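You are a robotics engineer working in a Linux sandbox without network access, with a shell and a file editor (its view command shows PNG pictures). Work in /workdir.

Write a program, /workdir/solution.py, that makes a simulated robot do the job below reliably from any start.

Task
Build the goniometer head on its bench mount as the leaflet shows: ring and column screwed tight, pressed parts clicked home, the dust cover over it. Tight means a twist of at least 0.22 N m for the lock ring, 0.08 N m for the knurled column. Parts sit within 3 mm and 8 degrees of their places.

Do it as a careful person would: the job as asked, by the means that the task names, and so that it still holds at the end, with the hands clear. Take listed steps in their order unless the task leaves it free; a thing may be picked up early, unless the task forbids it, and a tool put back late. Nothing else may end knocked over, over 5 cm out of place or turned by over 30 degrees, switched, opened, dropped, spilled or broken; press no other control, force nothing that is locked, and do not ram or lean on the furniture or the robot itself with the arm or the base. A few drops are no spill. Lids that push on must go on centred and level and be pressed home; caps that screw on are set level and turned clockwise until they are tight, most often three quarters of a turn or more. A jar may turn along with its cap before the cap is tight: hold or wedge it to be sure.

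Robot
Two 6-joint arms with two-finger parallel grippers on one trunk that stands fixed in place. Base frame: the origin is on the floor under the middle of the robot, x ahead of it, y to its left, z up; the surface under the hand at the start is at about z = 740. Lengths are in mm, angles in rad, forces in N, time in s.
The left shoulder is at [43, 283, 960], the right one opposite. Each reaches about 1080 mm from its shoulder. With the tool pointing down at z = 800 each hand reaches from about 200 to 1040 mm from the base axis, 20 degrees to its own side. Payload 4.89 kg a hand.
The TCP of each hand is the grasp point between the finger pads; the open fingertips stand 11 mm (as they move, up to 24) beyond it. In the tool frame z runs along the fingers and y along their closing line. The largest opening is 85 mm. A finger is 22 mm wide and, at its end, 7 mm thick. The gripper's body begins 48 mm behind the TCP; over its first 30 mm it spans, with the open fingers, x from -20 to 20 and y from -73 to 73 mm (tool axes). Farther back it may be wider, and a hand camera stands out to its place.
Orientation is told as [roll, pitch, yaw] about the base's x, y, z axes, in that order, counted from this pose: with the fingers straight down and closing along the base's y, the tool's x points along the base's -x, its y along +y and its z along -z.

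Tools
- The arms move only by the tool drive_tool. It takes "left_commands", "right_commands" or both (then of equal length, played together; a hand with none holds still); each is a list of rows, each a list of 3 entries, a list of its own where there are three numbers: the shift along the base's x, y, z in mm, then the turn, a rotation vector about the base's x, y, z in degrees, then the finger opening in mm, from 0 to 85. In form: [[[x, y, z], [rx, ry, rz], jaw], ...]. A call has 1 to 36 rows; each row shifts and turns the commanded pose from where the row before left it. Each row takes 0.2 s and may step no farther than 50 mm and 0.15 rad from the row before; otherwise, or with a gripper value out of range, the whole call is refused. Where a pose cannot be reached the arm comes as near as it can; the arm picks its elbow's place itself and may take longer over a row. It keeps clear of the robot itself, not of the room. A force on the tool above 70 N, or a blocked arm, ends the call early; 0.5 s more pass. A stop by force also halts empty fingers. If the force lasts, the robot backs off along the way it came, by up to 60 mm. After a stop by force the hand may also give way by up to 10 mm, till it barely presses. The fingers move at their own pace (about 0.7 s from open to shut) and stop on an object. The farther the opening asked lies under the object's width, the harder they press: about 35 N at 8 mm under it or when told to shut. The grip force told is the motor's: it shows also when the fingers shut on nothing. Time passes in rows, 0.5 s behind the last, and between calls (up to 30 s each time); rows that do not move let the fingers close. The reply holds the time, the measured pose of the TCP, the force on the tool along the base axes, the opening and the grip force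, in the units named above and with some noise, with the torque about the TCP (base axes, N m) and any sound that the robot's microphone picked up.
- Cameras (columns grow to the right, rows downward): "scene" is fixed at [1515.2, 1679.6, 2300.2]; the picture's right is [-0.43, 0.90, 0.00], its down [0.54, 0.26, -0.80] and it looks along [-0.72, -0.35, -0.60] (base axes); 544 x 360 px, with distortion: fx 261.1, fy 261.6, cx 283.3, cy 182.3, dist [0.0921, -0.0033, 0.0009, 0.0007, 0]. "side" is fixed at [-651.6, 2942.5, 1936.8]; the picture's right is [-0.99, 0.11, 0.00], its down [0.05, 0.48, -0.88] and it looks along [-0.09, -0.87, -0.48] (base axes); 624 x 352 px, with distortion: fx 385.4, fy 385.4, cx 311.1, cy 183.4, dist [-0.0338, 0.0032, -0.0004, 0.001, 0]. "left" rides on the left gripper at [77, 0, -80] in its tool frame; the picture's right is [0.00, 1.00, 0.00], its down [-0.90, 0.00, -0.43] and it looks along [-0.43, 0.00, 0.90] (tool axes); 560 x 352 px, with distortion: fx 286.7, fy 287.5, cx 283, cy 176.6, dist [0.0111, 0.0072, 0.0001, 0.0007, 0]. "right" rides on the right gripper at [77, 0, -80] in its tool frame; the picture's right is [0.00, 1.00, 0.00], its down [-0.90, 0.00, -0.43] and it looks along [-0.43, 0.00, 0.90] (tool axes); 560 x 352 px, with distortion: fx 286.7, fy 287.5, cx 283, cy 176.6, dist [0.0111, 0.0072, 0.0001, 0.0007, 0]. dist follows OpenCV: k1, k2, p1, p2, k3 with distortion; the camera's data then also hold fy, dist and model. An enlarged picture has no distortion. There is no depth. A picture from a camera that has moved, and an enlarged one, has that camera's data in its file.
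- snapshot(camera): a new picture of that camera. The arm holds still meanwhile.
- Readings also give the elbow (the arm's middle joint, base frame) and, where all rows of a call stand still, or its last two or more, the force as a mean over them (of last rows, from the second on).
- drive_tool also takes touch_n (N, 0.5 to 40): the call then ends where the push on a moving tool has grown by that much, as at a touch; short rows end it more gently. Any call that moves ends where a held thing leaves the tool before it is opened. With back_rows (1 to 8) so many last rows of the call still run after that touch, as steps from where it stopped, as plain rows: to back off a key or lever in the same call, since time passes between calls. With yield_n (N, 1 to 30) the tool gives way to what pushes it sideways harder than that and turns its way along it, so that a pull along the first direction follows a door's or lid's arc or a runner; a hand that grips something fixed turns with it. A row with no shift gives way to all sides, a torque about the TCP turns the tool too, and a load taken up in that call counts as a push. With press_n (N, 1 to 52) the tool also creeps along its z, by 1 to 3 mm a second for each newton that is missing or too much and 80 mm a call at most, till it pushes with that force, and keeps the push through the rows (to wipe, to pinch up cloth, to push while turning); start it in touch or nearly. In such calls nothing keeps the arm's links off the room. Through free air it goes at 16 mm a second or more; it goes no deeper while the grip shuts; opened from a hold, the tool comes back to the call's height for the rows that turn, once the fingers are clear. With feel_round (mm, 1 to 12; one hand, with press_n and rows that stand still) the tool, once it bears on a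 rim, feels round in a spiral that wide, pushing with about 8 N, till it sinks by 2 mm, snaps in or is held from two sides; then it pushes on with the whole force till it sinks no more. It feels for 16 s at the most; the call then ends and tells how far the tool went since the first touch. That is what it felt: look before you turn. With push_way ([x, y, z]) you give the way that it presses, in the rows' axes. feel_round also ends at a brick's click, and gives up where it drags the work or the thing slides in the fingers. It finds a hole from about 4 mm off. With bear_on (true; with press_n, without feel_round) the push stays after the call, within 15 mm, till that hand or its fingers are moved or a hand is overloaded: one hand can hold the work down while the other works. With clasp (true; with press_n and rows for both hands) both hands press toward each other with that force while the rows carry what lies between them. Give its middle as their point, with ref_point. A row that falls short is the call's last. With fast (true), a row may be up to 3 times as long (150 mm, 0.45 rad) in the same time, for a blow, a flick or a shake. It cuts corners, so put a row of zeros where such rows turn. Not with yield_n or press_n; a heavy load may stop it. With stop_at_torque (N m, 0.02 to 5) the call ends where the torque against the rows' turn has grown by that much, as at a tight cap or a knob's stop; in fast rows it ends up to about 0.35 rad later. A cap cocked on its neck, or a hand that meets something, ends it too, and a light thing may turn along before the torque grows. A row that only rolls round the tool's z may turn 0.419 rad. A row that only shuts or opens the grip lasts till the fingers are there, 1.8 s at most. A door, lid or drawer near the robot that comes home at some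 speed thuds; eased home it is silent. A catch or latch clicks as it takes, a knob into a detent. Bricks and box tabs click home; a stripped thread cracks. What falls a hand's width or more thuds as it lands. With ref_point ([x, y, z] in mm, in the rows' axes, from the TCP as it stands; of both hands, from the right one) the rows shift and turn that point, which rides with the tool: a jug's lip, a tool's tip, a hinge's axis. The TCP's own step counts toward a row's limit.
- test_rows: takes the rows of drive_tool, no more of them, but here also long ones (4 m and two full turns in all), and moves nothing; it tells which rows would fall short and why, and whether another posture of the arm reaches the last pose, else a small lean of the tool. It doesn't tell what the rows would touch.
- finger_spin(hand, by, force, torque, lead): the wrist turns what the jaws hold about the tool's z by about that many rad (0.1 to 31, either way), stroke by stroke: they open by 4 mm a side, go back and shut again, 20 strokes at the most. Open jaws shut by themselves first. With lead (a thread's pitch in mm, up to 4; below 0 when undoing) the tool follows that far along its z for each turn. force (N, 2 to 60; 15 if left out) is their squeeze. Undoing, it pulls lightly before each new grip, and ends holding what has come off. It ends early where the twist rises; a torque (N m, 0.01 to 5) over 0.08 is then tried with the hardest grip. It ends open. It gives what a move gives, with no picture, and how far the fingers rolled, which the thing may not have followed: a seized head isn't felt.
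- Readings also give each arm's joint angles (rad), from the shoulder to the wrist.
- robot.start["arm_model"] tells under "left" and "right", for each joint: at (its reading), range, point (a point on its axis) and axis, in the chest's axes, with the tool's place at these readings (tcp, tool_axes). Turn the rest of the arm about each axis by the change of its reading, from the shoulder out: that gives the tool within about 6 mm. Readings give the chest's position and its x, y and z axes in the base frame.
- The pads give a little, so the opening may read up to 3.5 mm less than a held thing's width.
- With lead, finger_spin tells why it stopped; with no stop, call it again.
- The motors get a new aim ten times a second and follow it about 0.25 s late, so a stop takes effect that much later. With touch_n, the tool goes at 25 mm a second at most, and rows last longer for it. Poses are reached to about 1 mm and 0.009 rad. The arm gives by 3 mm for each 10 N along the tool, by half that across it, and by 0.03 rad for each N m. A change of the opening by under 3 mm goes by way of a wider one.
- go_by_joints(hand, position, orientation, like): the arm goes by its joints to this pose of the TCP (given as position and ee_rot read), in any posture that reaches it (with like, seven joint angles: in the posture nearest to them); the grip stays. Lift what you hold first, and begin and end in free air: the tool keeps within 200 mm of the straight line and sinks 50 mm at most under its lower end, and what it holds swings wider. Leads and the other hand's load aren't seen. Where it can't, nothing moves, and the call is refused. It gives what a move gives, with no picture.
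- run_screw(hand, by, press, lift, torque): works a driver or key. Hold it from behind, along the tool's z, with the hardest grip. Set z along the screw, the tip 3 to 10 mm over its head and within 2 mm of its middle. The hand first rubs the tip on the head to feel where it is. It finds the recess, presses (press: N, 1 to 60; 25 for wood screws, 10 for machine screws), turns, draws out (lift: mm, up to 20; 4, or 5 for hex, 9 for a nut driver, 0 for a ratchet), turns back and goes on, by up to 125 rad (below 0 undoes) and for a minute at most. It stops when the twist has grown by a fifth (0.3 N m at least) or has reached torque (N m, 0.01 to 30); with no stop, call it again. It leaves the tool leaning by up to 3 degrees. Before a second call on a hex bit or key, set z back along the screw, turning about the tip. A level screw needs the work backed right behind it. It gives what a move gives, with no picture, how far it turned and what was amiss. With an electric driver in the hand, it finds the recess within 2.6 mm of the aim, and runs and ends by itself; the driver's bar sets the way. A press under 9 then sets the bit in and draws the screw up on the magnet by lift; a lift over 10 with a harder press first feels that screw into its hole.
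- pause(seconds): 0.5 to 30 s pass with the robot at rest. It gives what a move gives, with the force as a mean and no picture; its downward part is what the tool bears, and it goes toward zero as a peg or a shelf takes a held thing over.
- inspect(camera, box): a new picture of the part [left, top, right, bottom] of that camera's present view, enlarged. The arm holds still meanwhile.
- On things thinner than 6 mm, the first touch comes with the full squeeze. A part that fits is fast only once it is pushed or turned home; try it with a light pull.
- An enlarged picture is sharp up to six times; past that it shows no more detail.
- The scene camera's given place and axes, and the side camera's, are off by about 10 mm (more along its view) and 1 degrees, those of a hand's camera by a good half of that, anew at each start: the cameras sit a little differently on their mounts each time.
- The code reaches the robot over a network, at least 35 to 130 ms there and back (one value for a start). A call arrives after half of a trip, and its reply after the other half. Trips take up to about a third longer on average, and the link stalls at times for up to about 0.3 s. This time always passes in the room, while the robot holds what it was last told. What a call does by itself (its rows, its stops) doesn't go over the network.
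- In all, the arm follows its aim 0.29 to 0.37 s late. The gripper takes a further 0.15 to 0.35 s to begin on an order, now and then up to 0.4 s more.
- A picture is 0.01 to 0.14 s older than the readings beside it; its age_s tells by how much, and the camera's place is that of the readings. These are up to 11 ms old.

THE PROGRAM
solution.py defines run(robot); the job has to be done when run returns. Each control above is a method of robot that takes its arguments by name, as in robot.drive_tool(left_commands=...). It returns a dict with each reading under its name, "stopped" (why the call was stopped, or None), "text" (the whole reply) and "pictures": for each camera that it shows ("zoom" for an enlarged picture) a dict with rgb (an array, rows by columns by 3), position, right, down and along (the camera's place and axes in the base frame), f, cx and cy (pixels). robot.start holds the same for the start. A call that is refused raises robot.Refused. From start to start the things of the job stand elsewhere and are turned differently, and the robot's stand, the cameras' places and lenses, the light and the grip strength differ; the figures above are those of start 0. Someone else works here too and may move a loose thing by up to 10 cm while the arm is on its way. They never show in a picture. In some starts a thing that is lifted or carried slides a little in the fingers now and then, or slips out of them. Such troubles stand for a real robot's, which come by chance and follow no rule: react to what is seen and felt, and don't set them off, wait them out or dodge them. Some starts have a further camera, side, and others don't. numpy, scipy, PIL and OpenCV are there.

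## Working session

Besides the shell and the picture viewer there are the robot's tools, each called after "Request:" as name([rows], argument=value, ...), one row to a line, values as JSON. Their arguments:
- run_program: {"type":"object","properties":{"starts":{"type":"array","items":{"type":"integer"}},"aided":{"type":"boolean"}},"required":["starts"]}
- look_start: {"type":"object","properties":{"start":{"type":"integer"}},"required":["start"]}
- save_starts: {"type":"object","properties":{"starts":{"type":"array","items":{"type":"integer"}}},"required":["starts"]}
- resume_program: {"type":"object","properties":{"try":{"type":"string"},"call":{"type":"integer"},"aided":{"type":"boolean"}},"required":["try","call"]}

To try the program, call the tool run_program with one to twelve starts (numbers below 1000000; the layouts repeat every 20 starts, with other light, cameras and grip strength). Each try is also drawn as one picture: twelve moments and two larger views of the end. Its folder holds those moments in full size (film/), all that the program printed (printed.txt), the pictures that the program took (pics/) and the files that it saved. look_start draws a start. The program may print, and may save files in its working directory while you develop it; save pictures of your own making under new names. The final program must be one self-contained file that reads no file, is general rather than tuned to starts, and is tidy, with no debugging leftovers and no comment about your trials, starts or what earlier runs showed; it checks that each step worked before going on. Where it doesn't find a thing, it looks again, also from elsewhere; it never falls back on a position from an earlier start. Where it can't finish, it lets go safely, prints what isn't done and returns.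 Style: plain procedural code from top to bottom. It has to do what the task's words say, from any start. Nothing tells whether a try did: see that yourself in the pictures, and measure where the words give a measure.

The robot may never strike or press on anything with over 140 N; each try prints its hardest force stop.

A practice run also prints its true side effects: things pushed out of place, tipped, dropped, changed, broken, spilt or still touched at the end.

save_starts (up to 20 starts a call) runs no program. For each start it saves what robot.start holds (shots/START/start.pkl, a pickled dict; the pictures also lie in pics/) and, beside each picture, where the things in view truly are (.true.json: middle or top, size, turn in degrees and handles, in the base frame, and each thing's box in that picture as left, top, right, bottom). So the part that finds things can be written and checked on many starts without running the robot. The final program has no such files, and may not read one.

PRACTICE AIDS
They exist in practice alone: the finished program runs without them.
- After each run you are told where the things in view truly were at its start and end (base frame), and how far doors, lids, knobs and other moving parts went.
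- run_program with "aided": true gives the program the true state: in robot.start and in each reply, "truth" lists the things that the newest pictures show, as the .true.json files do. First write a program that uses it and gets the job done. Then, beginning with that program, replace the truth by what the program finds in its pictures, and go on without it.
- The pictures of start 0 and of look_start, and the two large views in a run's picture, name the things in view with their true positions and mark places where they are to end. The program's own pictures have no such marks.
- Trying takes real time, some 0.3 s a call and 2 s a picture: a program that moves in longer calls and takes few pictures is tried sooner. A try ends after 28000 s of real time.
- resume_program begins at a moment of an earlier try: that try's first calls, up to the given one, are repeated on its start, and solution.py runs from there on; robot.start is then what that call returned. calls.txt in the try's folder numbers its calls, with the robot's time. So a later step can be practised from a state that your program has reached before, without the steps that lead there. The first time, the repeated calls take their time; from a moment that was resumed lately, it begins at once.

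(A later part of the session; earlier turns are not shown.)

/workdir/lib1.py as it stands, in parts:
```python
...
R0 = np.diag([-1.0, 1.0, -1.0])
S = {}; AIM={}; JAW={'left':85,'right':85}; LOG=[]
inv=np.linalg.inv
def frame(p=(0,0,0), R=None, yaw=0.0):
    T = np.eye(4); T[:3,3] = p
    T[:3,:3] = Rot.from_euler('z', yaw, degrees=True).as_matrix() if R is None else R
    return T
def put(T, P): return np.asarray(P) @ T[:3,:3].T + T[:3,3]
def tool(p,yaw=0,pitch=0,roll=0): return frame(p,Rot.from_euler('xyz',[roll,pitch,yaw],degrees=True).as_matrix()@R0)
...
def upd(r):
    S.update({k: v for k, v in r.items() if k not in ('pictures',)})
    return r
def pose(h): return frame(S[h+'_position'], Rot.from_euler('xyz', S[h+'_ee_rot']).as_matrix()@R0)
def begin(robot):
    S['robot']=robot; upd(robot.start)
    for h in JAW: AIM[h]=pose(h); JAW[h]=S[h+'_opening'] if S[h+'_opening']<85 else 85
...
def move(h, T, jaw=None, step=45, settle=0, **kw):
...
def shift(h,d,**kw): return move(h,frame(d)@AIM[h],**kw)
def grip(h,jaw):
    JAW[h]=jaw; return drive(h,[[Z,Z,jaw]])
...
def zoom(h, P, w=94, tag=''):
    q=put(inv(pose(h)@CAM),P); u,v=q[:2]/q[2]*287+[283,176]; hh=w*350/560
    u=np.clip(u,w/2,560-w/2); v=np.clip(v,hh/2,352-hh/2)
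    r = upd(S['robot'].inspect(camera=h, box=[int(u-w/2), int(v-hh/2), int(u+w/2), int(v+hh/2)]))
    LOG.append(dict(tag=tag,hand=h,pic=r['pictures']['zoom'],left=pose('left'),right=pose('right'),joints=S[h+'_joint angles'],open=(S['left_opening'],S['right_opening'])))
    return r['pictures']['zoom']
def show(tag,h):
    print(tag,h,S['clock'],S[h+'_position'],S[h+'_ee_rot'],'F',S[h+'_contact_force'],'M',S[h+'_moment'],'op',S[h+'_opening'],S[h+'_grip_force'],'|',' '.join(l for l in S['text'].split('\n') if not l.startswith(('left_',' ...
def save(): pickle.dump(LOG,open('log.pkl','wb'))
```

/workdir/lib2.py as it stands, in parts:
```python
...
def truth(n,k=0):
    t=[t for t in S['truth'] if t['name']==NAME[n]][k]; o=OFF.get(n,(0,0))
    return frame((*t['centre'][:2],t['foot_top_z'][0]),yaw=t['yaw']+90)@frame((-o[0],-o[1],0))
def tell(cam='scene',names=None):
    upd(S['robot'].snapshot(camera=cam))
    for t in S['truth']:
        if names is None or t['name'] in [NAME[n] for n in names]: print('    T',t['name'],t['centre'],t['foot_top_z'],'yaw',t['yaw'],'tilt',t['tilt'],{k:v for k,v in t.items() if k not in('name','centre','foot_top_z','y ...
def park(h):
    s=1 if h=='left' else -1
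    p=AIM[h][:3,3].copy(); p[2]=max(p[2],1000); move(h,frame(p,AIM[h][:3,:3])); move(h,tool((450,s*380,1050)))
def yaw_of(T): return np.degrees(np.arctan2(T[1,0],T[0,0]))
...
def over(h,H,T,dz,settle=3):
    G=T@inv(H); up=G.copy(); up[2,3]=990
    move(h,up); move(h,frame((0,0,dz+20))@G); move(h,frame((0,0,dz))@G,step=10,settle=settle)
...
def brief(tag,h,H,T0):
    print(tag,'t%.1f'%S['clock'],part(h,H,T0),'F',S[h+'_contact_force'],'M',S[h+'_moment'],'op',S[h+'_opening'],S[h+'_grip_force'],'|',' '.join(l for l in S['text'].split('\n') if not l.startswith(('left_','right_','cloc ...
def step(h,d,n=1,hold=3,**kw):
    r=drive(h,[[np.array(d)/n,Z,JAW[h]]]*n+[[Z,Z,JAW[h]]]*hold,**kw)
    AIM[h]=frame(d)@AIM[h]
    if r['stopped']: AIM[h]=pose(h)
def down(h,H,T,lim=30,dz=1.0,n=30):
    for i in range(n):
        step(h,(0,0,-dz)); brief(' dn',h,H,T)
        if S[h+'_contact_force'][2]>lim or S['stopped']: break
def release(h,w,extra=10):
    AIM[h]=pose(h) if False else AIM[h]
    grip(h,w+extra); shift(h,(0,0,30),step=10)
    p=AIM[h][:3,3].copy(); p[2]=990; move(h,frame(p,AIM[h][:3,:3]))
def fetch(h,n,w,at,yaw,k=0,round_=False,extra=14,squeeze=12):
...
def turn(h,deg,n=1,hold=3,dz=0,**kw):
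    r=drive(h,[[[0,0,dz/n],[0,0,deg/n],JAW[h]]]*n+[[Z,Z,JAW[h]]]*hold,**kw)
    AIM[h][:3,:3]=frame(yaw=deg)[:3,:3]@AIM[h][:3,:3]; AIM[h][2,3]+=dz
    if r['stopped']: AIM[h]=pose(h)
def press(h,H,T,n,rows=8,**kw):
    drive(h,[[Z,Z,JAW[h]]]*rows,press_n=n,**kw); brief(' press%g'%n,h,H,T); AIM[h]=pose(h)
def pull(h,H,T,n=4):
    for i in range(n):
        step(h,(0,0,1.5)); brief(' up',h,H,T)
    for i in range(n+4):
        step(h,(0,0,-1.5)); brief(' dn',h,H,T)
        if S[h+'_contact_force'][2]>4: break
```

```bash
cd /workdir && head -75 runs/010_start19/printed.txt | cut -c1-200; sed -n 60,85p runs/010_start19/calls.txt | tr '\n' ';'; echo;  sed -n 60,85p runs/009_start19/calls.txt | tr '\n' ';'
```

```text
grip rail left 214.6 [621.6, 190.8, 773.2] [0.0, 0.003, -0.597] F [0.0, -0.4, 0.1] M [0.0, 0.04, 0.02] op 30.1 29.4 | 
over t225.3 [-1.3  -0.35  7.8  -0.11  0.23  0.01] F [-0.5, 0.4, 0.5] M [0.02, -0.01, 0.0] op 30.1 30.0 | 
 dn t226.9 [-0.3   0.55  6.7  -0.11  0.23  0.01] F [-1.3, -0.2, -1.0] M [0.01, 0.01, -0.01] op 30.1 29.9 | 
 dn t228.4 [-0.5   0.75  6.   -0.11  0.23  0.01] F [-0.2, -0.6, 1.4] M [-0.02, 0.0, 0.0] op 30.1 30.7 | 
 dn t229.9 [-0.35  0.75  6.   -0.11  0.11  0.01] F [0.1, -0.4, 3.0] M [-0.01, -0.01, 0.02] op 30.1 30.0 | 
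 dn t231.5 [-0.35  0.87  6.   -0.29  0.11  0.01] F [-0.3, -1.3, 4.9] M [-0.03, 0.01, -0.01] op 30.1 29.8 | 
 dn t233.0 [-0.35  0.8   6.   -0.23  0.11  0.01] F [-1.5, 0.3, 7.1] M [0.0, 0.05, 0.0] op 30.1 29.6 | 
 dn t234.5 [-0.15  0.7   5.9  -0.23  0.11  0.01] F [-0.3, 0.4, 8.7] M [-0.01, 0.02, -0.01] op 30.1 29.6 | 
 dn t236.1 [ 0.2   0.82  5.9  -0.4  -0.    0.01] F [-1.9, -0.6, 13.1] M [-0.09, 0.03, -0.05] op 30.1 29.9 | 
 dn t237.6 [ 0.5   0.72  5.7  -0.17 -0.    0.01] F [-2.1, 2.2, 13.4] M [-0.02, 0.05, 0.01] op 30.1 30.1 | 
 dn t239.1 [ 0.45 -1.08  0.2  -0.4  -0.11  0.01] F [1.7, -4.0, 2.5] M [-0.12, -0.09, 0.04] op 30.1 29.3 | heard: snap
 dn t240.7 [ 0.38 -1.03  0.2  -0.52 -0.17  0.01] F [1.5, -4.0, 6.1] M [-0.14, -0.14, -0.01] op 30.1 29.3 | 
 dn t242.2 [ 0.38 -0.98  0.2  -0.4  -0.17  0.01] F [1.2, -4.5, 6.9] M [-0.08, -0.1, -0.01] op 30.1 30.2 | 
 dn t243.8 [ 0.33 -0.98  0.1  -0.4  -0.29  0.01] F [1.5, -4.2, 9.4] M [-0.04, -0.14, 0.0] op 30.1 29.7 | 
 dn t245.3 [ 0.33 -0.95  0.1  -0.34 -0.29  0.01] F [0.7, -4.5, 11.4] M [0.01, -0.08, 0.01] op 30.1 30.0 | 
 dn t246.8 [ 0.33 -0.95  0.   -0.34 -0.29  0.01] F [0.3, -4.5, 10.4] M [-0.01, -0.06, -0.02] op 30.1 29.2 | 
 dn t248.4 [ 0.3  -1.08 -0.2  -0.4  -0.23  0.01] F [0.2, -4.1, 15.5] M [0.03, -0.03, -0.01] op 30.1 30.0 | 
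 dn t249.9 [ 0.3  -1.08 -0.2  -0.4  -0.23  0.01] F [-0.3, -2.9, 15.9] M [-0.03, 0.0, 0.01] op 30.1 30.2 | 
 dn t251.4 [ 0.3  -0.98 -0.2  -0.4  -0.23  0.01] F [-1.3, -2.8, 18.7] M [-0.04, 0.01, -0.01] op 30.1 30.2 | 
 dn t252.9 [ 0.4  -1.03 -0.2  -0.52 -0.23  0.01] F [-0.4, -3.3, 19.5] M [-0.02, 0.06, 0.0] op 30.1 29.9 | 
 dn t254.5 [ 0.4  -0.88 -0.6  -0.4  -0.23  0.01] F [-1.9, -1.8, 20.6] M [-0.06, 0.07, 0.04] op 30.1 30.0 | 
 dn t256.0 [ 0.4  -0.93 -1.2  -0.52 -0.23  0.01] F [-2.1, -3.3, 23.3] M [0.0, 0.05, 0.0] op 30.1 30.1 | 
 dn t257.6 [ 0.4  -0.93 -1.4  -0.52 -0.23  0.01] F [-2.1, -1.9, 24.6] M [-0.01, 0.08, -0.03] op 30.1 30.1 | 
 dn t259.1 [ 0.48 -0.93 -2.1  -0.29 -0.17  0.01] F [-2.1, 1.0, 26.0] M [0.06, 0.08, 0.02] op 30.1 29.7 | 
    T rail plate [620.0, -25.0, 811.0] [804.0, 818.0] yaw -90.0 tilt 0 {}
 up t260.9 [ 0.5  -0.88 -2.1  -0.4  -0.23  0.01] F [-2.3, -2.2, 22.2] M [0.01, 0.05, 0.04] op 30.1 30.1 | 
 up t262.4 [ 0.5  -0.88 -2.1  -0.4  -0.23  0.01] F [-2.2, -3.4, 20.3] M [-0.03, 0.03, 0.01] op 30.1 29.8 | 
 up t264.0 [ 0.5  -0.78 -2.1  -0.4  -0.23  0.01] F [0.1, -3.4, 15.6] M [-0.06, 0.02, 0.0] op 30.1 30.2 | 
 up t265.5 [ 0.5  -0.78 -2.1  -0.4  -0.23  0.01] F [0.3, -3.5, 14.4] M [-0.07, 0.0, -0.03] op 30.1 29.2 | 
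 up t267.1 [ 0.5  -0.68 -2.1  -0.4  -0.23  0.01] F [0.8, -4.7, 9.2] M [-0.1, -0.02, 0.02] op 30.1 29.6 | 
 up t268.6 [ 0.5  -0.68 -2.1  -0.4  -0.23  0.01] F [1.9, -4.9, 7.6] M [-0.06, -0.05, 0.02] op 30.1 29.9 | 
 up t270.1 [ 0.4  -0.63 -2.   -0.52 -0.23  0.01] F [2.1, -5.3, 3.1] M [-0.11, -0.14, -0.02] op 30.1 29.7 | 
 up t271.6 [ 0.4  -0.53 -2.   -0.52 -0.23  0.01] F [2.1, -5.5, 1.1] M [-0.16, -0.1, 0.01] op 30.1 29.7 | 
 up t273.2 [ 0.28 -0.15 -2.   -0.57 -0.17  0.01] F [3.4, -5.5, -3.1] M [-0.25, -0.17, 0.01] op 30.1 29.7 | 
 up t274.7 [ 0.25 -0.53 -1.   -0.52 -0.11  0.01] F [3.8, -3.5, -3.2] M [-0.16, -0.14, -0.01] op 30.1 30.4 | 
 up t276.2 [ 0.18 -0.15  0.4  -0.57 -0.17  0.01] F [4.2, -5.6, -3.9] M [-0.28, -0.17, 0.0] op 30.1 30.0 | 
 up t277.8 [ 0.18 -0.1   2.   -0.69 -0.17  0.01] F [4.6, -5.5, -3.8] M [-0.31, -0.21, -0.04] op 30.1 29.7 | 
 dn t279.3 [ 0.18 -0.    2.1  -0.69 -0.17  0.01] F [2.9, -5.6, -2.2] M [-0.26, -0.15, -0.02] op 30.1 29.5 | 
 dn t280.9 [ 0.18 -0.    1.8  -0.69 -0.17  0.01] F [3.5, -5.7, 0.3] M [-0.25, -0.15, 0.01] op 30.1 30.0 | 
 dn t282.4 [-0.02 -0.03 -0.3  -0.52 -0.17  0.01] F [3.1, -3.8, 0.1] M [-0.17, -0.14, 0.0] op 30.1 29.1 | 
 dn t283.9 [-0.12  0.25 -1.8  -0.57 -0.17  0.01] F [2.7, -5.2, 0.7] M [-0.21, -0.17, -0.01] op 30.1 30.4 | 
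 dn t285.4 [-0.15  0.17 -2.2  -0.29 -0.11  0.01] F [3.0, -2.8, 2.9] M [-0.09, -0.11, -0.01] op 30.1 30.3 | 
 dn t287.0 [-0.15  0.22 -2.2  -0.4  -0.11  0.01] F [0.7, -4.2, 7.2] M [-0.09, -0.02, -0.02] op 30.1 30.1 | 
    T rail plate [620.0, -24.0, 811.0] [804.0, 818.0] yaw -90.0 tilt 0 {}
    T bench mount [620.0, -29.0, 767.0] [748.0, 786.0] yaw -90.0 tilt 0 {}
grip lower left 301.1 [511.0, 220.0, 770.7] [0.0, -0.005, -0.8] F [-0.5, 0.9, -0.3] M [-0.02, -0.02, 0.02] op 50.1 30.0 | 
over t311.9 [-0.64 34.13  2.18 -0.11  0.11 -0.1 ] F [-0.1, -0.4, 0.5] M [-0.04, 0.02, -0.02] op 50.1 29.7 | 
 dn t313.5 [-0.64 34.33  1.08 -0.11  0.11 -0.1 ] F [-0.3, -0.3, -0.7] M [-0.04, -0.02, 0.0] op 50.1 29.5 | 
 dn t315.0 [-0.64 34.33  1.08 -0.11  0.11 -0.1 ] F [-0.7, -0.7, -0.6] M [-0.01, -0.01, 0.03] op 50.1 29.9 | 
 dn t316.6 [-0.64 33.23  1.18 -0.11  0.11 -0.1 ] F [0.5, 0.0, -0.5] M [0.03, 0.01, 0.01] op 50.1 30.1 | 
 dn t318.1 [ 0.3  33.13  0.49 -0.11  0.   -0.1 ] F [0.1, 0.2, 0.4] M [0.01, -0.03, -0.02] op 50.1 29.7 | 
 dn t319.6 [ 0.3  33.13  0.39 -0.11  0.   -0.1 ] F [-0.8, 0.9, 3.2] M [0.01, -0.06, -0.01] op 50.1 30.2 | 
 in t322.8 [ 0.6  32.53  0.19 -0.11  0.   -0.1 ] F [0.1, 1.5, 1.7] M [0.0, -0.09, 0.03] op 50.1 29.8 | 
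 in t324.3 [-0.08 30.04  0.3  -0.11 -0.06  0.01] F [1.0, 2.1, 3.4] M [-0.01, -0.08, 0.03] op 50.1 30.0 | 
 in t325.8 [ 0.32 29.09 -0.    0.   -0.06  0.01] F [-0.2, 2.9, 2.7] M [0.02, -0.1, 0.05] op 50.1 29.4 | 
 in t327.4 [ 0.69 27.64  0.42  0.11 -0.23  0.13] F [2.5, 5.4, 3.1] M [0.08, -0.1, 0.07] op 50.1 30.1 | 
 in t328.9 [ 0.39 24.89  0.01  0.   -0.23  0.01] F [2.9, 2.1, 3.8] M [0.04, -0.12, 0.07] op 50.1 29.5 | 
 in t330.4 [ 0.49 22.39  0.31  0.   -0.23  0.01] F [2.2, 1.9, 3.2] M [0.01, -0.09, 0.04] op 50.1 29.4 | 
 in t332.0 [ 0.45 20.39  0.5   0.   -0.11  0.01] F [2.7, 2.8, 1.0] M [0.05, -0.03, 0.06] op 50.1 29.7 | 
 in t333.5 [ 0.25 17.89  0.6   0.   -0.11  0.01] F [2.1, 2.0, 0.9] M [0.05, -0.08, 0.07] op 50.1 29.2 | 
 in t335.0 [ 0.25 15.19  0.8   0.   -0.11  0.01] F [1.9, 1.5, 1.3] M [0.08, -0.06, 0.06] op 50.1 29.8 | 
 in t336.8 [ 0.59 13.93  0.42  0.11 -0.23  0.01] F [2.4, 2.6, 2.8] M [0.05, -0.1, 0.04] op 50.1 29.7 | 
 in t338.3 [ 0.39 12.59  0.31  0.   -0.23  0.01] F [3.2, 2.8, 2.2] M [0.04, -0.1, 0.09] op 50.1 30.1 | 
 in t339.9 [ 0.19 10.23  0.22  0.11 -0.23  0.01] F [3.3, 1.4, 1.0] M [0.08, -0.11, -0.02] op 50.1 30.0 | 
 in t341.4 [ 0.05  7.83  0.81  0.11 -0.11  0.01] F [2.7, 1.9, 0.9] M [0.09, -0.1, -0.02] op 50.1 29.8 | 
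 in t343.1 [ 0.1   5.18  0.59  0.    0.   -0.1 ] F [1.0, 0.6, -1.2] M [0.02, -0.04, -0.03] op 50.1 29.6 | 
 in t344.6 [ 0.05  3.68  0.6  -0.   -0.11 -0.1 ] F [2.7, 1.9, 0.3] M [0.05, -0.08, 0.02] op 50.1 29.7 | 
 in t346.2 [-0.15  2.58  0.7  -0.   -0.11 -0.1 ] F [3.4, 0.9, 0.2] M [0.06, -0.08, 0.03] op 50.1 29.3 | 
 in t347.7 [-0.03  0.62  0.61  0.11 -0.17 -0.1 ] F [2.5, 2.8, 1.4] M [0.14, -0.09, 0.0] op 50.1 30.0 | 
 in t349.2 [ 0.09 -0.02  0.63  0.52 -0.23 -0.1 ] F [2.9, 5.8, 0.4] M [0.27, -0.13, 0.02] op 50.1 29.7 | 
 in t350.8 [ 0.49 -0.54  1.03  0.69 -0.23  0.01] F [1.7, 7.6, 1.2] M [0.33, -0.15, 0.06] op 50.1 30.0 | 
 in t352.3 [ 0.65 -2.55  1.53  0.92 -0.11  0.01] F [0.1, 11.3, 4.6] M [0.43, -0.08, 0.04] op 50.1 29.5 | 
 in t353.8 [ 0.65 -4.65  1.73  0.92 -0.11  0.01] F [0.2, 11.7, 5.2] M [0.4, -0.02, 0.06] op 50.1 29.6 | 
 in t355.4 [ 0.29 -7.84  1.93  0.69 -0.23  0.01] F [0.4, 10.1, 6.3] M [0.37, -0.03, 0.04] op 50.1 29.8 | 
 in t356.9 [ -0.11 -10.71   1.83   0.52  -0.23   0.01] F [0.3, 5.2, 5.4] M [0.32, -0.07, 0.04] op 50.1 29.9 | 
60 92.1 s drive_tool;61 93.7 s drive_tool;62 95.8 s drive_tool;63 97.1 s drive_tool;64 98.7 s drive_tool;65 98.7 s snapshot;66 98.8 s snapshot;67 98.8 s snapshot;68 102.0 s drive_tool;69 103.7 s drive_tool;70 105.8 s drive_tool;71 107.3 s drive_tool;72 108.5 s drive_tool;73 111.0 s drive_tool;74 111.0 s snapshot;75 112.9 s drive_tool;76 114.6 s drive_tool;77 116.5 s drive_tool;78 117.9 s drive_tool;79 119.0 s drive_tool;80 121.5 s drive_tool;81 123.7 s drive_tool;82 125.0 s drive_tool;83 126.7 s drive_tool;84 129.0 s drive_tool;85 130.6 s drive_tool;
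60 92.1 s drive_tool;61 93.7 s drive_tool;62 95.8 s drive_tool;63 97.1 s drive_tool;64 98.7 s drive_tool;65 98.7 s snapshot;66 98.8 s snapshot;67 98.8 s snapshot;68 102.0 s drive_tool;69 103.7 s drive_tool;70 105.8 s drive_tool;71 107.4 s drive_tool;72 108.5 s drive_tool;73 110.5 s drive_tool;74 110.5 s snapshot;75 112.3 s drive_tool;76 114.1 s drive_tool;77 116.0 s drive_tool;78 117.3 s drive_tool;79 118.5 s drive_tool;80 121.0 s drive_tool;81 123.2 s drive_tool;82 124.5 s drive_tool;83 126.2 s drive_tool;84 128.6 s drive_tool;85 130.1 s drive_tool;
```

```bash
cd /workdir && cat > e1.py <<'EOF'
def touch(h,H,T,dz,f=3):
    move(h,frame((0,0,dz))@T@inv(H),step=2,touch_n=f); brief(' touch',h,H,T)
def mountframe():
    tell(names=['mount']); return truth('mount')
def unload(h,H,T):
    for i in range(4):
        F=np.array(S[h+'_contact_force'])
        if np.linalg.norm(F)<3: break
        step(h,F*[0.15,0.15,0.3]); brief(' unload',h,H,T)
def run(robot):
    begin(robot); park('right'); h='left'
    H=fetch(h,'base',26,(0,0,8),90,squeeze=26)
    T=mountframe()@frame((0,0,32))
    over(h,H,T,9); brief('over',h,H,T); touch(h,H,T,-1); press(h,H,T,12); unload(h,H,T)
    release(h,26); tell(names=['base'])
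    H=fetch(h,'ring',50,(0,0,5),0,round_=True,squeeze=50)
    T=mountframe()@frame((0,0,26))
    over(h,H,T,38); move(h,frame((0,0,9))@T@inv(H),step=8); touch(h,H,T,0)
    upd(robot.finger_spin(hand=h,by=31,force=15,torque=0.3,lead=1.0)); brief('spin',h,H,T); tell(names=['ring','base'])
    AIM[h]=pose(h); grip(h,30)
    for i in range(10):
        turn(h,1,hold=3); brief('undo',h,H,T)
        if S[h+'_moment'][2]<-0.2: break
    turn(h,-25,n=12,hold=0,stop_at_torque=0.55); brief('redo',h,H,T);  tell(names=['ring','base'])
    release(h,50,12)
    H=fetch(h,'rail',30,(0,0,1.5),90,squeeze=30)
    T=mountframe()@frame((0,0,56))
    over(h,H,T,9); touch(h,H,T,-1); press(h,H,T,22); unload(h,H,T)
    release(h,30); tell(names=['rail'])
    H=fetch(h,'lower',50,(-5,0,2.5),90,squeeze=50)
    T=mountframe()@frame((0,0,63))
    over(h,H,T@frame((0,33,0)),3); touch(h,H,T@frame((0,33,0)),-2,1.5); step(h,(0,0,0.5)); brief('on',h,H,T)
    move(h,frame(-T[:3,1]*36)@AIM[h],step=4,touch_n=6); brief('in',h,H,T); unload(h,H,T)
    release(h,50); tell(names=['lower'])
    H=fetch(h,'pin',12,(5,0,19),0,k=0,round_=True,squeeze=12)
    T=mountframe()@frame((0,21.5,57),yaw=90)
    over(h,H,T,9); brief('over',h,H,T); zoom(h,T[:3,3],140); touch(h,H,T,-1); down(h,H,T,22); zoom(h,T[:3,3],140); unload(h,H,T); pull(h,H,T)
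    release(h,12,8); tell(names=['pin','lower'])
    H=fetch(h,'upper',30,(-13,0,2.5),0,squeeze=30)
    T=mountframe()@frame((0,0,75))
    if abs(yaw_of(T@inv(H)@frame(R=R0)))>100: print('FLIP')
    over(h,H,T@frame((-33,0,0)),3); zoom(h,T[:3,3],200); touch(h,H,T@frame((-33,0,0)),-2,1.5); step(h,(0,0,0.5)); brief('on',h,H,T)
    move(h,frame(T[:3,0]*27)@AIM[h],step=4,touch_n=6); brief('in',h,H,T)
    grip(h,36); step(h,-T[:3,0]*7); grip(h,0); H=H@frame((7,0,0))
    move(h,frame(T[:3,0]*9)@AIM[h],step=2,touch_n=6); brief('in',h,H,T); unload(h,H,T); zoom(h,T[:3,3],200)
    release(h,30,6); tell(names=['upper','pin'])
    k=[i for i,t in enumerate(t for t in S['truth'] if t['name']=='stop pin') if t['centre'][2]<790][0]
    H=fetch(h,'pin',12,(-5,0,19),0,k=k,round_=True,squeeze=12)
    T=mountframe()@frame((-21.5,0,69))
    over(h,H,T,9); brief('over',h,H,T); zoom(h,T[:3,3],140); touch(h,H,T,-1); press(h,H,T,20); unload(h,H,T)
    release(h,12,8); tell(names=['pin','upper'])
    H=fetch(h,'column',22,(0,0,14),0,round_=True,squeeze=22)
    T=mountframe()@frame((0,0,87))
    over(h,H,T,11); brief('over',h,H,T); touch(h,H,T,0); down(h,H,T,4); zoom(h,T[:3,3],140)
    for i in range(3):
        upd(robot.finger_spin(hand=h,by=20,force=15,torque=0.12,lead=1.0)); brief('spin',h,H,T); tell(names=['column','base'])
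        if 'twist' in S['text'].split('strokes')[-1]: break
    AIM[h]=pose(h); release(h,22,10)
    H=fetch(h,'cup',18,(0,0,4),0,round_=True,squeeze=18)
    T=mountframe()@frame((0,0,111))
    over(h,H,T,9); brief('over',h,H,T); touch(h,H,T,-1); down(h,H,T,22); zoom(h,T[:3,3],140); unload(h,H,T); pull(h,H,T)
    release(h,18,8); tell(names=['cup']); zoom(h,T[:3,3],94)
    H=fetch(h,'sample',12,(0,0,6),0,round_=True,squeeze=12)
    T=mountframe()@frame((0,0,125))
    over(h,H,T,3); brief('over',h,H,T); zoom(h,T[:3,3],140); touch(h,H,T,-6); down(h,H,T,15); zoom(h,T[:3,3],140); unload(h,H,T); pull(h,H,T)
    release(h,12,8); tell(names=['sample','cup']); zoom(h,T[:3,3],94)
    C=frame(truth('cover')[:3,3]); G=C@tool((0,0,148+24))
    move(h,frame((0,0,60))@G,jaw=50,settle=3); zoom(h,put(C,(0,0,150)),280); move(h,G,step=10,settle=3); grip(h,0); show('knob',h); H=inv(pose(h))@C
    shift(h,(0,0,160),step=20,settle=3); show('lifted',h); zoom(h,pose(h)[:3,3],400)
    T=mountframe()@frame((0,0,12))
    move(h,frame((0,0,150))@T@inv(H),step=20,settle=3); move(h,frame((0,0,14))@T@inv(H),step=15,settle=3); brief('over',h,H,T); touch(h,H,T,-3); down(h,H,T,8)
    grip(h,50); shift(h,(0,0,60)); tell(); zoom(h,pose(h)[:3,3]-[0,0,100],400)
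    save()
EOF
cat lib1.py lib2.py e1.py > solution.py
```

```text
(no output)
```

Request:
run_program(starts=[39,59,79], aided=true)

```text
start 39: the program ran to its end; ended at 593 s after 371 calls; force stops 0; side effects: none; picture: runs/011_start39/film.png
truly, at the start (base frame, mm): head base middle [721.0, 39.0, 763.0], turned 93.0 degrees; lower slide middle [512.0, 219.0, 757.0], turned 134.0 degrees; upper slide middle [591.0, -132.0, 758.0], turned 153.0 degrees; orange sample pin middle [570.0, -280.0, 771.0], turned -90.0 degrees; dust cover middle [728.0, -172.0, 828.0], turned 118.0 degrees; lock ring middle [715.0, 265.0, 756.0], turned -11.0 degrees; rail plate middle [625.0, 187.0, 755.0], turned 146.0 degrees; stop pin middle [494.0, -105.0, 755.0], turned -75.0 degrees; stop pin middle [542.0, -96.0, 763.0], turned -38.0 degrees; knurled column middle [690.0, -292.0, 763.0], turned 30.0 degrees; pin cup middle [768.0, -53.0, 755.0], turned 123.0 degrees; bench mount middle [620.0, -30.0, 767.0], turned -90.0 degrees; goniometer head board middle [640.0, -30.0, 752.0], turned -90.0 degrees; goniometer head leaflet middle [904.0, -48.0, 873.0], turned -92.0 degrees
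truly, at the end (base frame, mm): head base middle [620.0, -31.0, 795.0], turned -88.0 degrees; lower slide middle [615.0, -31.0, 821.0], turned -88.0 degrees; upper slide middle [619.0, -127.0, 758.0], turned -63.0 degrees; orange sample pin middle [619.0, -30.0, 849.0], turned -90.0 degrees; dust cover middle [619.0, -30.0, 840.0], turned 119.0 degrees; lock ring middle [620.0, -30.0, 783.0], turned -25.0 degrees; rail plate middle [619.0, -27.0, 811.0], turned -88.0 degrees; stop pin middle [619.0, -6.0, 824.0], turned 15.0 degrees; stop pin middle [598.0, -31.0, 838.0], turned -35.0 degrees; knurled column middle [690.0, -292.0, 763.0], turned 30.0 degrees; pin cup middle [619.0, -30.0, 835.0], turned 124.0 degrees; bench mount middle [620.0, -30.0, 767.0], turned -90.0 degrees; goniometer head board middle [640.0, -30.0, 752.0], turned -90.0 degrees; goniometer head leaflet middle [904.0, -48.0, 873.0], turned -92.0 degrees
truly, parts that move: brown carton back wall turns from 90 (shut) to 0 (open) degrees: 178 at the start, 178 to 178 on the way, 178 at the end; brown carton back top flap turns from 90 (shut) to 0 (open) degrees: 0 at the start, 0 to 0 on the way, 0 at the end; brown carton left wall turns from 90 (shut) to 0 (open) degrees: 2 at the start, 2 to 2 on the way, 2 at the end
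1.8, 959.8] [-0.002, -0.005, 0.003] F [-0.5, -0.1, -0.7] M [-0.01, -0.02, -0.03] op 19.8 33.6 | left hand out of reach, approached as far as the arm can: row 3 (row 3: joint 3 at its end (1 is at the shoulder); short by 21.0 mm and 0.0 rad)
    T bench mount [620.0, -30.0, 767.0] [748.0, 786.0] yaw -90.0 tilt 0 {}
over t579.5 [-1.27  0.3  14.   -0.    0.06 -0.  ] F [0.0, 0.7, -1.1] M [0.01, 0.01, 0.0] op 19.8 33.8 | 
  short left stopped in row 9 (left hand): the force on the tool changed by as much as was asked; the commanded pose now lies on the row's line, as far along as the tool got [619.9 -30.9 932.9] [620.5 -31.1 929.7]
 touch t582.0 [-0.77  0.2   0.2  -0.    0.06 -0.  ] F [0.7, 0.1, 0.0] M [0.0, 0.03, -0.01] op 19.8 33.5 | stopped in row 9 (left hand): the force on the tool changed by as much as was asked; the commanded pose now lies on the row's line, as far along as the tool got
 dn t583.5 [-0.77  0.2   0.2  -0.    0.06 -0.  ] F [-0.9, 0.6, -0.4] M [-0.01, -0.02, 0.02] op 19.8 33.4 | 
 dn t585.0 [-0.87 -0.05  0.2  -0.11  0.06  0.  ] F [-0.6, -0.1, 2.6] M [-0.01, 0.01, 0.04] op 19.8 34.0 | 
 dn t586.4 [-0.77  0.05  0.1  -0.11  0.06  0.  ] F [-0.6, 1.3, 4.0] M [-0.04, 0.0, -0.02] op 19.8 33.8 | 
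 dn t587.9 [-0.6   0.15  0.1  -0.11 -0.    0.  ] F [0.0, 1.0, 6.3] M [-0.08, 0.0, -0.03] op 19.8 33.6 | 
 dn t589.3 [-0.67  0.05  0.1  -0.11  0.06 -0.06] F [-2.0, 2.2, 9.6] M [-0.02, 0.1, -0.05] op 19.8 33.8 | 
    T head base [620.0, -31.0, 795.0] [780.0, 810.0] yaw -88.0 tilt 0 {}
    T lower slide [615.0, -31.0, 821.0] [811.0, 830.0] yaw -88.0 tilt 0 {}
    T upper slide [619.0, -127.0, 758.0] [748.0, 768.0] yaw -63.0 tilt 0 {}
    T orange sample pin [619.0, -30.0, 849.0] [838.0, 860.0] yaw -90.0 tilt 0 {}
    T dust cover [619.0, -30.0, 840.0] [760.0, 920.0] yaw 119.0 tilt 0 {}
    T lock ring [620.0, -30.0, 783.0] [775.0, 792.0] yaw -25.0 tilt 0 {}
    T rail plate [619.0, -27.0, 811.0] [804.0, 818.0] yaw -88.0 tilt 0 {}
    T stop pin [619.0, -6.0, 824.0] [807.0, 840.0] yaw 15.0 tilt 13 {}
    T stop pin [598.0, -31.0, 838.0] [823.0, 853.0] yaw -35.0 tilt 2 {}
    T knurled column [690.0, -292.0, 763.0] [748.0, 778.0] yaw 30.0 tilt 0 {}
    T pin cup [619.0, -30.0, 835.0] [828.0, 842.0] yaw 124.0 tilt 0 {}
    T bench mount [620.0, -30.0, 767.0] [748.0, 786.0] yaw -90.0 tilt 0 {}
    T goniometer head board [640.0, -30.0, 752.0] [740.0, 764.0] yaw -90.0 tilt 0 {}
    T goniometer head leaflet [904.0, -48.0, 873.0] [740.0, 1005.0] yaw -92.0 tilt 0 {}

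start 59: the program ran to its end; ended at 643 s after 381 calls; force stops 0; side effects: none; picture: runs/011_start59/film.png
truly, at the start (base frame, mm): head base middle [721.0, 39.0, 763.0], turned 93.0 degrees; lower slide middle [512.0, 219.0, 757.0], turned 134.0 degrees; upper slide middle [591.0, -132.0, 758.0], turned 153.0 degrees; orange sample pin middle [570.0, -280.0, 771.0], turned -90.0 degrees; dust cover middle [728.0, -172.0, 828.0], turned 118.0 degrees; lock ring middle [715.0, 265.0, 756.0], turned -11.0 degrees; rail plate middle [625.0, 187.0, 755.0], turned 146.0 degrees; knurled column middle [690.0, -292.0, 763.0], turned 30.0 degrees; pin cup middle [768.0, -53.0, 755.0], turned 123.0 degrees; bench mount middle [620.0, -30.0, 767.0], turned -90.0 degrees; goniometer head board middle [640.0, -30.0, 752.0], turned -90.0 degrees; goniometer head leaflet middle [904.0, -48.0, 873.0], turned -92.0 degrees
truly, at the end (base frame, mm): head base middle [620.0, -30.0, 795.0], turned -92.0 degrees; lower slide middle [602.0, 36.0, 759.0], turned 101.0 degrees; upper slide middle [740.0, -13.0, 758.0], turned 138.0 degrees; orange sample pin middle [622.0, -32.0, 838.0], turned -93.0 degrees; dust cover middle [620.0, -31.0, 840.0], turned 118.0 degrees; lock ring middle [620.0, -30.0, 783.0], turned -23.0 degrees; rail plate middle [620.0, -26.0, 811.0], turned -92.0 degrees; stop pin middle [621.0, -8.0, 821.0], turned 12.0 degrees; stop pin middle [598.0, -30.0, 807.0], turned -38.0 degrees; knurled column middle [690.0, -292.0, 763.0], turned 30.0 degrees; pin cup middle [620.0, -31.0, 823.0], turned 124.0 degrees; bench mount middle [620.0, -30.0, 767.0], turned -90.0 degrees; goniometer head board middle [640.0, -30.0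, 752.0], turned -90.0 degrees; goniometer head leaflet middle [904.0, -48.0, 873.0], turned -92.0 degrees
truly, parts that move: brown carton back top flap turns from 90 (shut) to 0 (open) degrees: 0 at the start, 0 to 0 on the way, 0 at the end; brown carton front top flap turns from 90 (shut) to 0 (open) degrees: 0 at the start, 0 to 0 on the way, 0 at the end; brown carton left top flap turns from 90 (shut) to 0 (open) degrees: 0 at the start, 0 to 0 on the way, 0 at the end
0 [728.2, -171.5, 959.3] [-0.004, -0.004, 0.0] F [0.3, -0.2, -0.8] M [-0.01, -0.01, 0.02] op 20.1 22.3 | left hand out of reach, approached as far as the arm can: row 3 (row 3: joint 3 at its end (1 is at the shoulder); short by 21.0 mm and 0.0 rad)
    T bench mount [620.0, -30.0, 767.0] [748.0, 786.0] yaw -90.0 tilt 0 {}
over t628.2 [-0.2 -1.6 14.  -0.  -0.   0. ] F [0.4, -0.3, -0.6] M [-0.03, 0.03, 0.01] op 20.1 21.8 | 
  short left stopped in row 9 (left hand): the force on the tool changed by as much as was asked; the commanded pose now lies on the row's line, as far along as the tool got [622.3 -31.5 932.4] [621.5 -30.3 929.5]
 touch t630.8 [ 0.8  -0.85 -0.1   0.11  0.   -0.  ] F [-0.5, 1.4, -0.2] M [0.01, -0.02, 0.02] op 20.1 21.4 | stopped in row 9 (left hand): the force on the tool changed by as much as was asked; the commanded pose now lies on the row's line, as far along as the tool got
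 dn t632.4 [ 0.4  -1.44 -0.2   0.29  0.   -0.  ] F [-0.2, 0.8, 0.6] M [0.17, 0.01, 0.0] op 20.1 21.8 | 
 dn t633.9 [ 0.4  -1.48 -0.3   0.17  0.   -0.  ] F [-0.7, 2.0, 2.3] M [0.07, -0.01, -0.05] op 20.1 21.6 | 
 dn t635.5 [ 0.4  -1.45 -0.3   0.11  0.   -0.  ] F [0.4, 2.0, 4.5] M [0.02, -0.01, -0.02] op 20.1 21.8 | 
 dn t637.1 [ 0.4 -1.4 -0.2 -0.  -0.   0. ] F [-0.5, 2.0, 6.2] M [0.04, 0.06, 0.0] op 20.1 21.8 | 
 dn t638.6 [ 0.5  -1.2  -0.2  -0.    0.   -0.11] F [-1.1, 2.3, 10.1] M [0.0, 0.11, -0.04] op 20.1 21.6 | 
    T head base [620.0, -30.0, 795.0] [780.0, 810.0] yaw -92.0 tilt 0 {}
    T lower slide [602.0, 36.0, 759.0] [741.0, 776.0] yaw 101.0 tilt 160 {}
    T upper slide [740.0, -13.0, 758.0] [741.0, 774.0] yaw 138.0 tilt 148 {}
    T orange sample pin [622.0, -32.0, 838.0] [825.0, 852.0] yaw -93.0 tilt 31 {}
    T dust cover [620.0, -31.0, 840.0] [760.0, 920.0] yaw 118.0 tilt 0 {}
    T lock ring [620.0, -30.0, 783.0] [775.0, 792.0] yaw -23.0 tilt 0 {}
    T rail plate [620.0, -26.0, 811.0] [804.0, 818.0] yaw -92.0 tilt 0 {}
    T stop pin [621.0, -8.0, 821.0] [806.0, 837.0] yaw 12.0 tilt 4 {}
    T stop pin [598.0, -30.0, 807.0] [792.0, 822.0] yaw -38.0 tilt 0 {}
    T knurled column [690.0, -292.0, 763.0] [748.0, 778.0] yaw 30.0 tilt 0 {}
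    T pin cup [620.0, -31.0, 823.0] [816.0, 830.0] yaw 124.0 tilt 0 {}
    T bench mount [620.0, -30.0, 767.0] [748.0, 786.0] yaw -90.0 tilt 0 {}
    T goniometer head board [640.0, -30.0, 752.0] [740.0, 764.0] yaw -90.0 tilt 0 {}
    T goniometer head leaflet [904.0, -48.0, 873.0] [740.0, 1005.0] yaw -92.0 tilt 0 {}

start 79: the program ran to its end; ended at 613 s after 375 calls; force stops 0; side effects: none; picture: runs/011_start79/film.png
truly, at the start (base frame, mm): head base middle [721.0, 39.0, 763.0], turned 93.0 degrees; lower slide middle [512.0, 219.0, 757.0], turned 134.0 degrees; upper slide middle [591.0, -132.0, 758.0], turned 153.0 degrees; orange sample pin middle [570.0, -280.0, 771.0], turned -90.0 degrees; dust cover middle [728.0, -172.0, 828.0], turned 118.0 degrees; lock ring middle [715.0, 265.0, 756.0], turned -11.0 degrees; rail plate middle [625.0, 187.0, 755.0], turned 146.0 degrees; stop pin middle [494.0, -105.0, 755.0], turned -75.0 degrees; stop pin middle [542.0, -96.0, 763.0], turned -38.0 degrees; knurled column middle [690.0, -292.0, 763.0], turned 30.0 degrees; pin cup middle [768.0, -53.0, 755.0], turned 123.0 degrees; bench mount middle [620.0, -30.0, 767.0], turned -90.0 degrees; goniometer head board middle [640.0, -30.0, 752.0], turned -90.0 degrees
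truly, at the end (base frame, mm): head base middle [621.0, -31.0, 795.0], turned -88.0 degrees; lower slide middle [609.0, 37.0, 756.0], turned 101.0 degrees; upper slide middle [628.0, -30.0, 827.0], turned -89.0 degrees; orange sample pin middle [620.0, -31.0, 854.0], turned -91.0 degrees; dust cover middle [621.0, -30.0, 840.0], turned 119.0 degrees; lock ring middle [621.0, -31.0, 783.0], turned -25.0 degrees; rail plate middle [620.0, -27.0, 811.0], turned -85.0 degrees; stop pin middle [619.0, -9.0, 820.0], turned 20.0 degrees; stop pin middle [554.0, 1.0, 754.0], turned 139.0 degrees; knurled column middle [690.0, -292.0, 763.0], turned 30.0 degrees; pin cup middle [616.0, -26.0, 836.0], turned 130.0 degrees; bench mount middle [621.0, -31.0, 767.0], turned -90.0 degrees; goniometer head board middle [640.0, -30.0, 752.0], turned -90.0 degrees; goniometer head leaflet middle [904.0, -48.0, 873.0], turned -92.0 degrees
truly, parts that move: brown carton left top flap turns from 90 (shut) to 0 (open) degrees: 0 at the start, 0 to 0 on the way, 0 at the end
5, 968.8] [-0.002, 0.0, -0.004] F [0.3, 0.0, -0.4] M [-0.03, -0.01, -0.01] op 19.9 40.6 | left hand out of reach, approached as far as the arm can: row 4 (row 4: joint 3 at its end (1 is at the shoulder); short by 19.0 mm and 0.0 rad)
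    T bench mount [621.0, -31.0, 767.0] [748.0, 786.0] yaw -90.0 tilt 0 {}
over t599.4 [-0.   -0.14 17.71 -0.11  0.   -0.  ] F [-0.3, 0.0, -1.8] M [-0.01, 0.0, 0.01] op 19.9 40.6 | 
  short left stopped in row 9 (left hand): the force on the tool changed by as much as was asked; the commanded pose now lies on the row's line, as far along as the tool got [620.  -26.3 930.1] [620.4 -26.9 927.2]
 touch t602.0 [-0.4   0.09 -0.09 -0.17  0.    0.06] F [0.9, 0.0, 0.3] M [-0.02, -0.02, -0.02] op 19.9 41.0 | stopped in row 9 (left hand): the force on the tool changed by as much as was asked; the commanded pose now lies on the row's line, as far along as the tool got
 dn t603.5 [-0.4   0.19 -0.09 -0.17  0.    0.06] F [-0.3, -0.7, 0.2] M [-0.05, -0.01, -0.03] op 19.9 41.0 | 
 dn t604.9 [ 0.65 -0.24 -0.29 -0.11 -0.11  0.11] F [-1.2, -0.8, 4.7] M [0.03, 0.07, -0.01] op 19.9 41.0 | 
 dn t606.4 [ 0.65 -0.24 -0.29 -0.11 -0.11  0.11] F [-0.5, -1.4, 4.6] M [0.02, 0.08, 0.05] op 19.9 40.6 | 
 dn t607.9 [ 0.99 -0.2  -0.4  -0.   -0.23  0.11] F [-1.3, -0.8, 5.3] M [0.06, 0.11, 0.05] op 19.9 40.9 | 
 dn t609.4 [ 0.98 -0.7  -0.3  -0.   -0.23 -0.  ] F [-0.3, -1.1, 8.2] M [0.05, 0.09, -0.04] op 19.9 41.1 | 
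    T head base [621.0, -31.0, 795.0] [780.0, 810.0] yaw -88.0 tilt 0 {}
    T lower slide [609.0, 37.0, 756.0] [745.0, 767.0] yaw 101.0 tilt 176 {}
    T upper slide [628.0, -30.0, 827.0] [816.0, 838.0] yaw -89.0 tilt 4 {}
    T orange sample pin [620.0, -31.0, 854.0] [843.0, 865.0] yaw -91.0 tilt 4 {}
    T dust cover [621.0, -30.0, 840.0] [760.0, 920.0] yaw 119.0 tilt 0 {}
    T lock ring [621.0, -31.0, 783.0] [775.0, 792.0] yaw -25.0 tilt 0 {}
    T rail plate [620.0, -27.0, 811.0] [804.0, 818.0] yaw -85.0 tilt 0 {}
    T stop pin [619.0, -9.0, 820.0] [805.0, 835.0] yaw 20.0 tilt 1 {}
    T stop pin [554.0, 1.0, 754.0] [746.0, 762.0] yaw 139.0 tilt 90 {}
    T knurled column [690.0, -292.0, 763.0] [748.0, 778.0] yaw 30.0 tilt 0 {}
    T pin cup [616.0, -26.0, 836.0] [828.0, 844.0] yaw 130.0 tilt 4 {}
    T bench mount [621.0, -31.0, 767.0] [748.0, 786.0] yaw -90.0 tilt 0 {}
    T goniometer head board [640.0, -30.0, 752.0] [740.0, 764.0] yaw -90.0 tilt 0 {}
    T goniometer head leaflet [904.0, -48.0, 873.0] [740.0, 1005.0] yaw -92.0 tilt 0 {}
```

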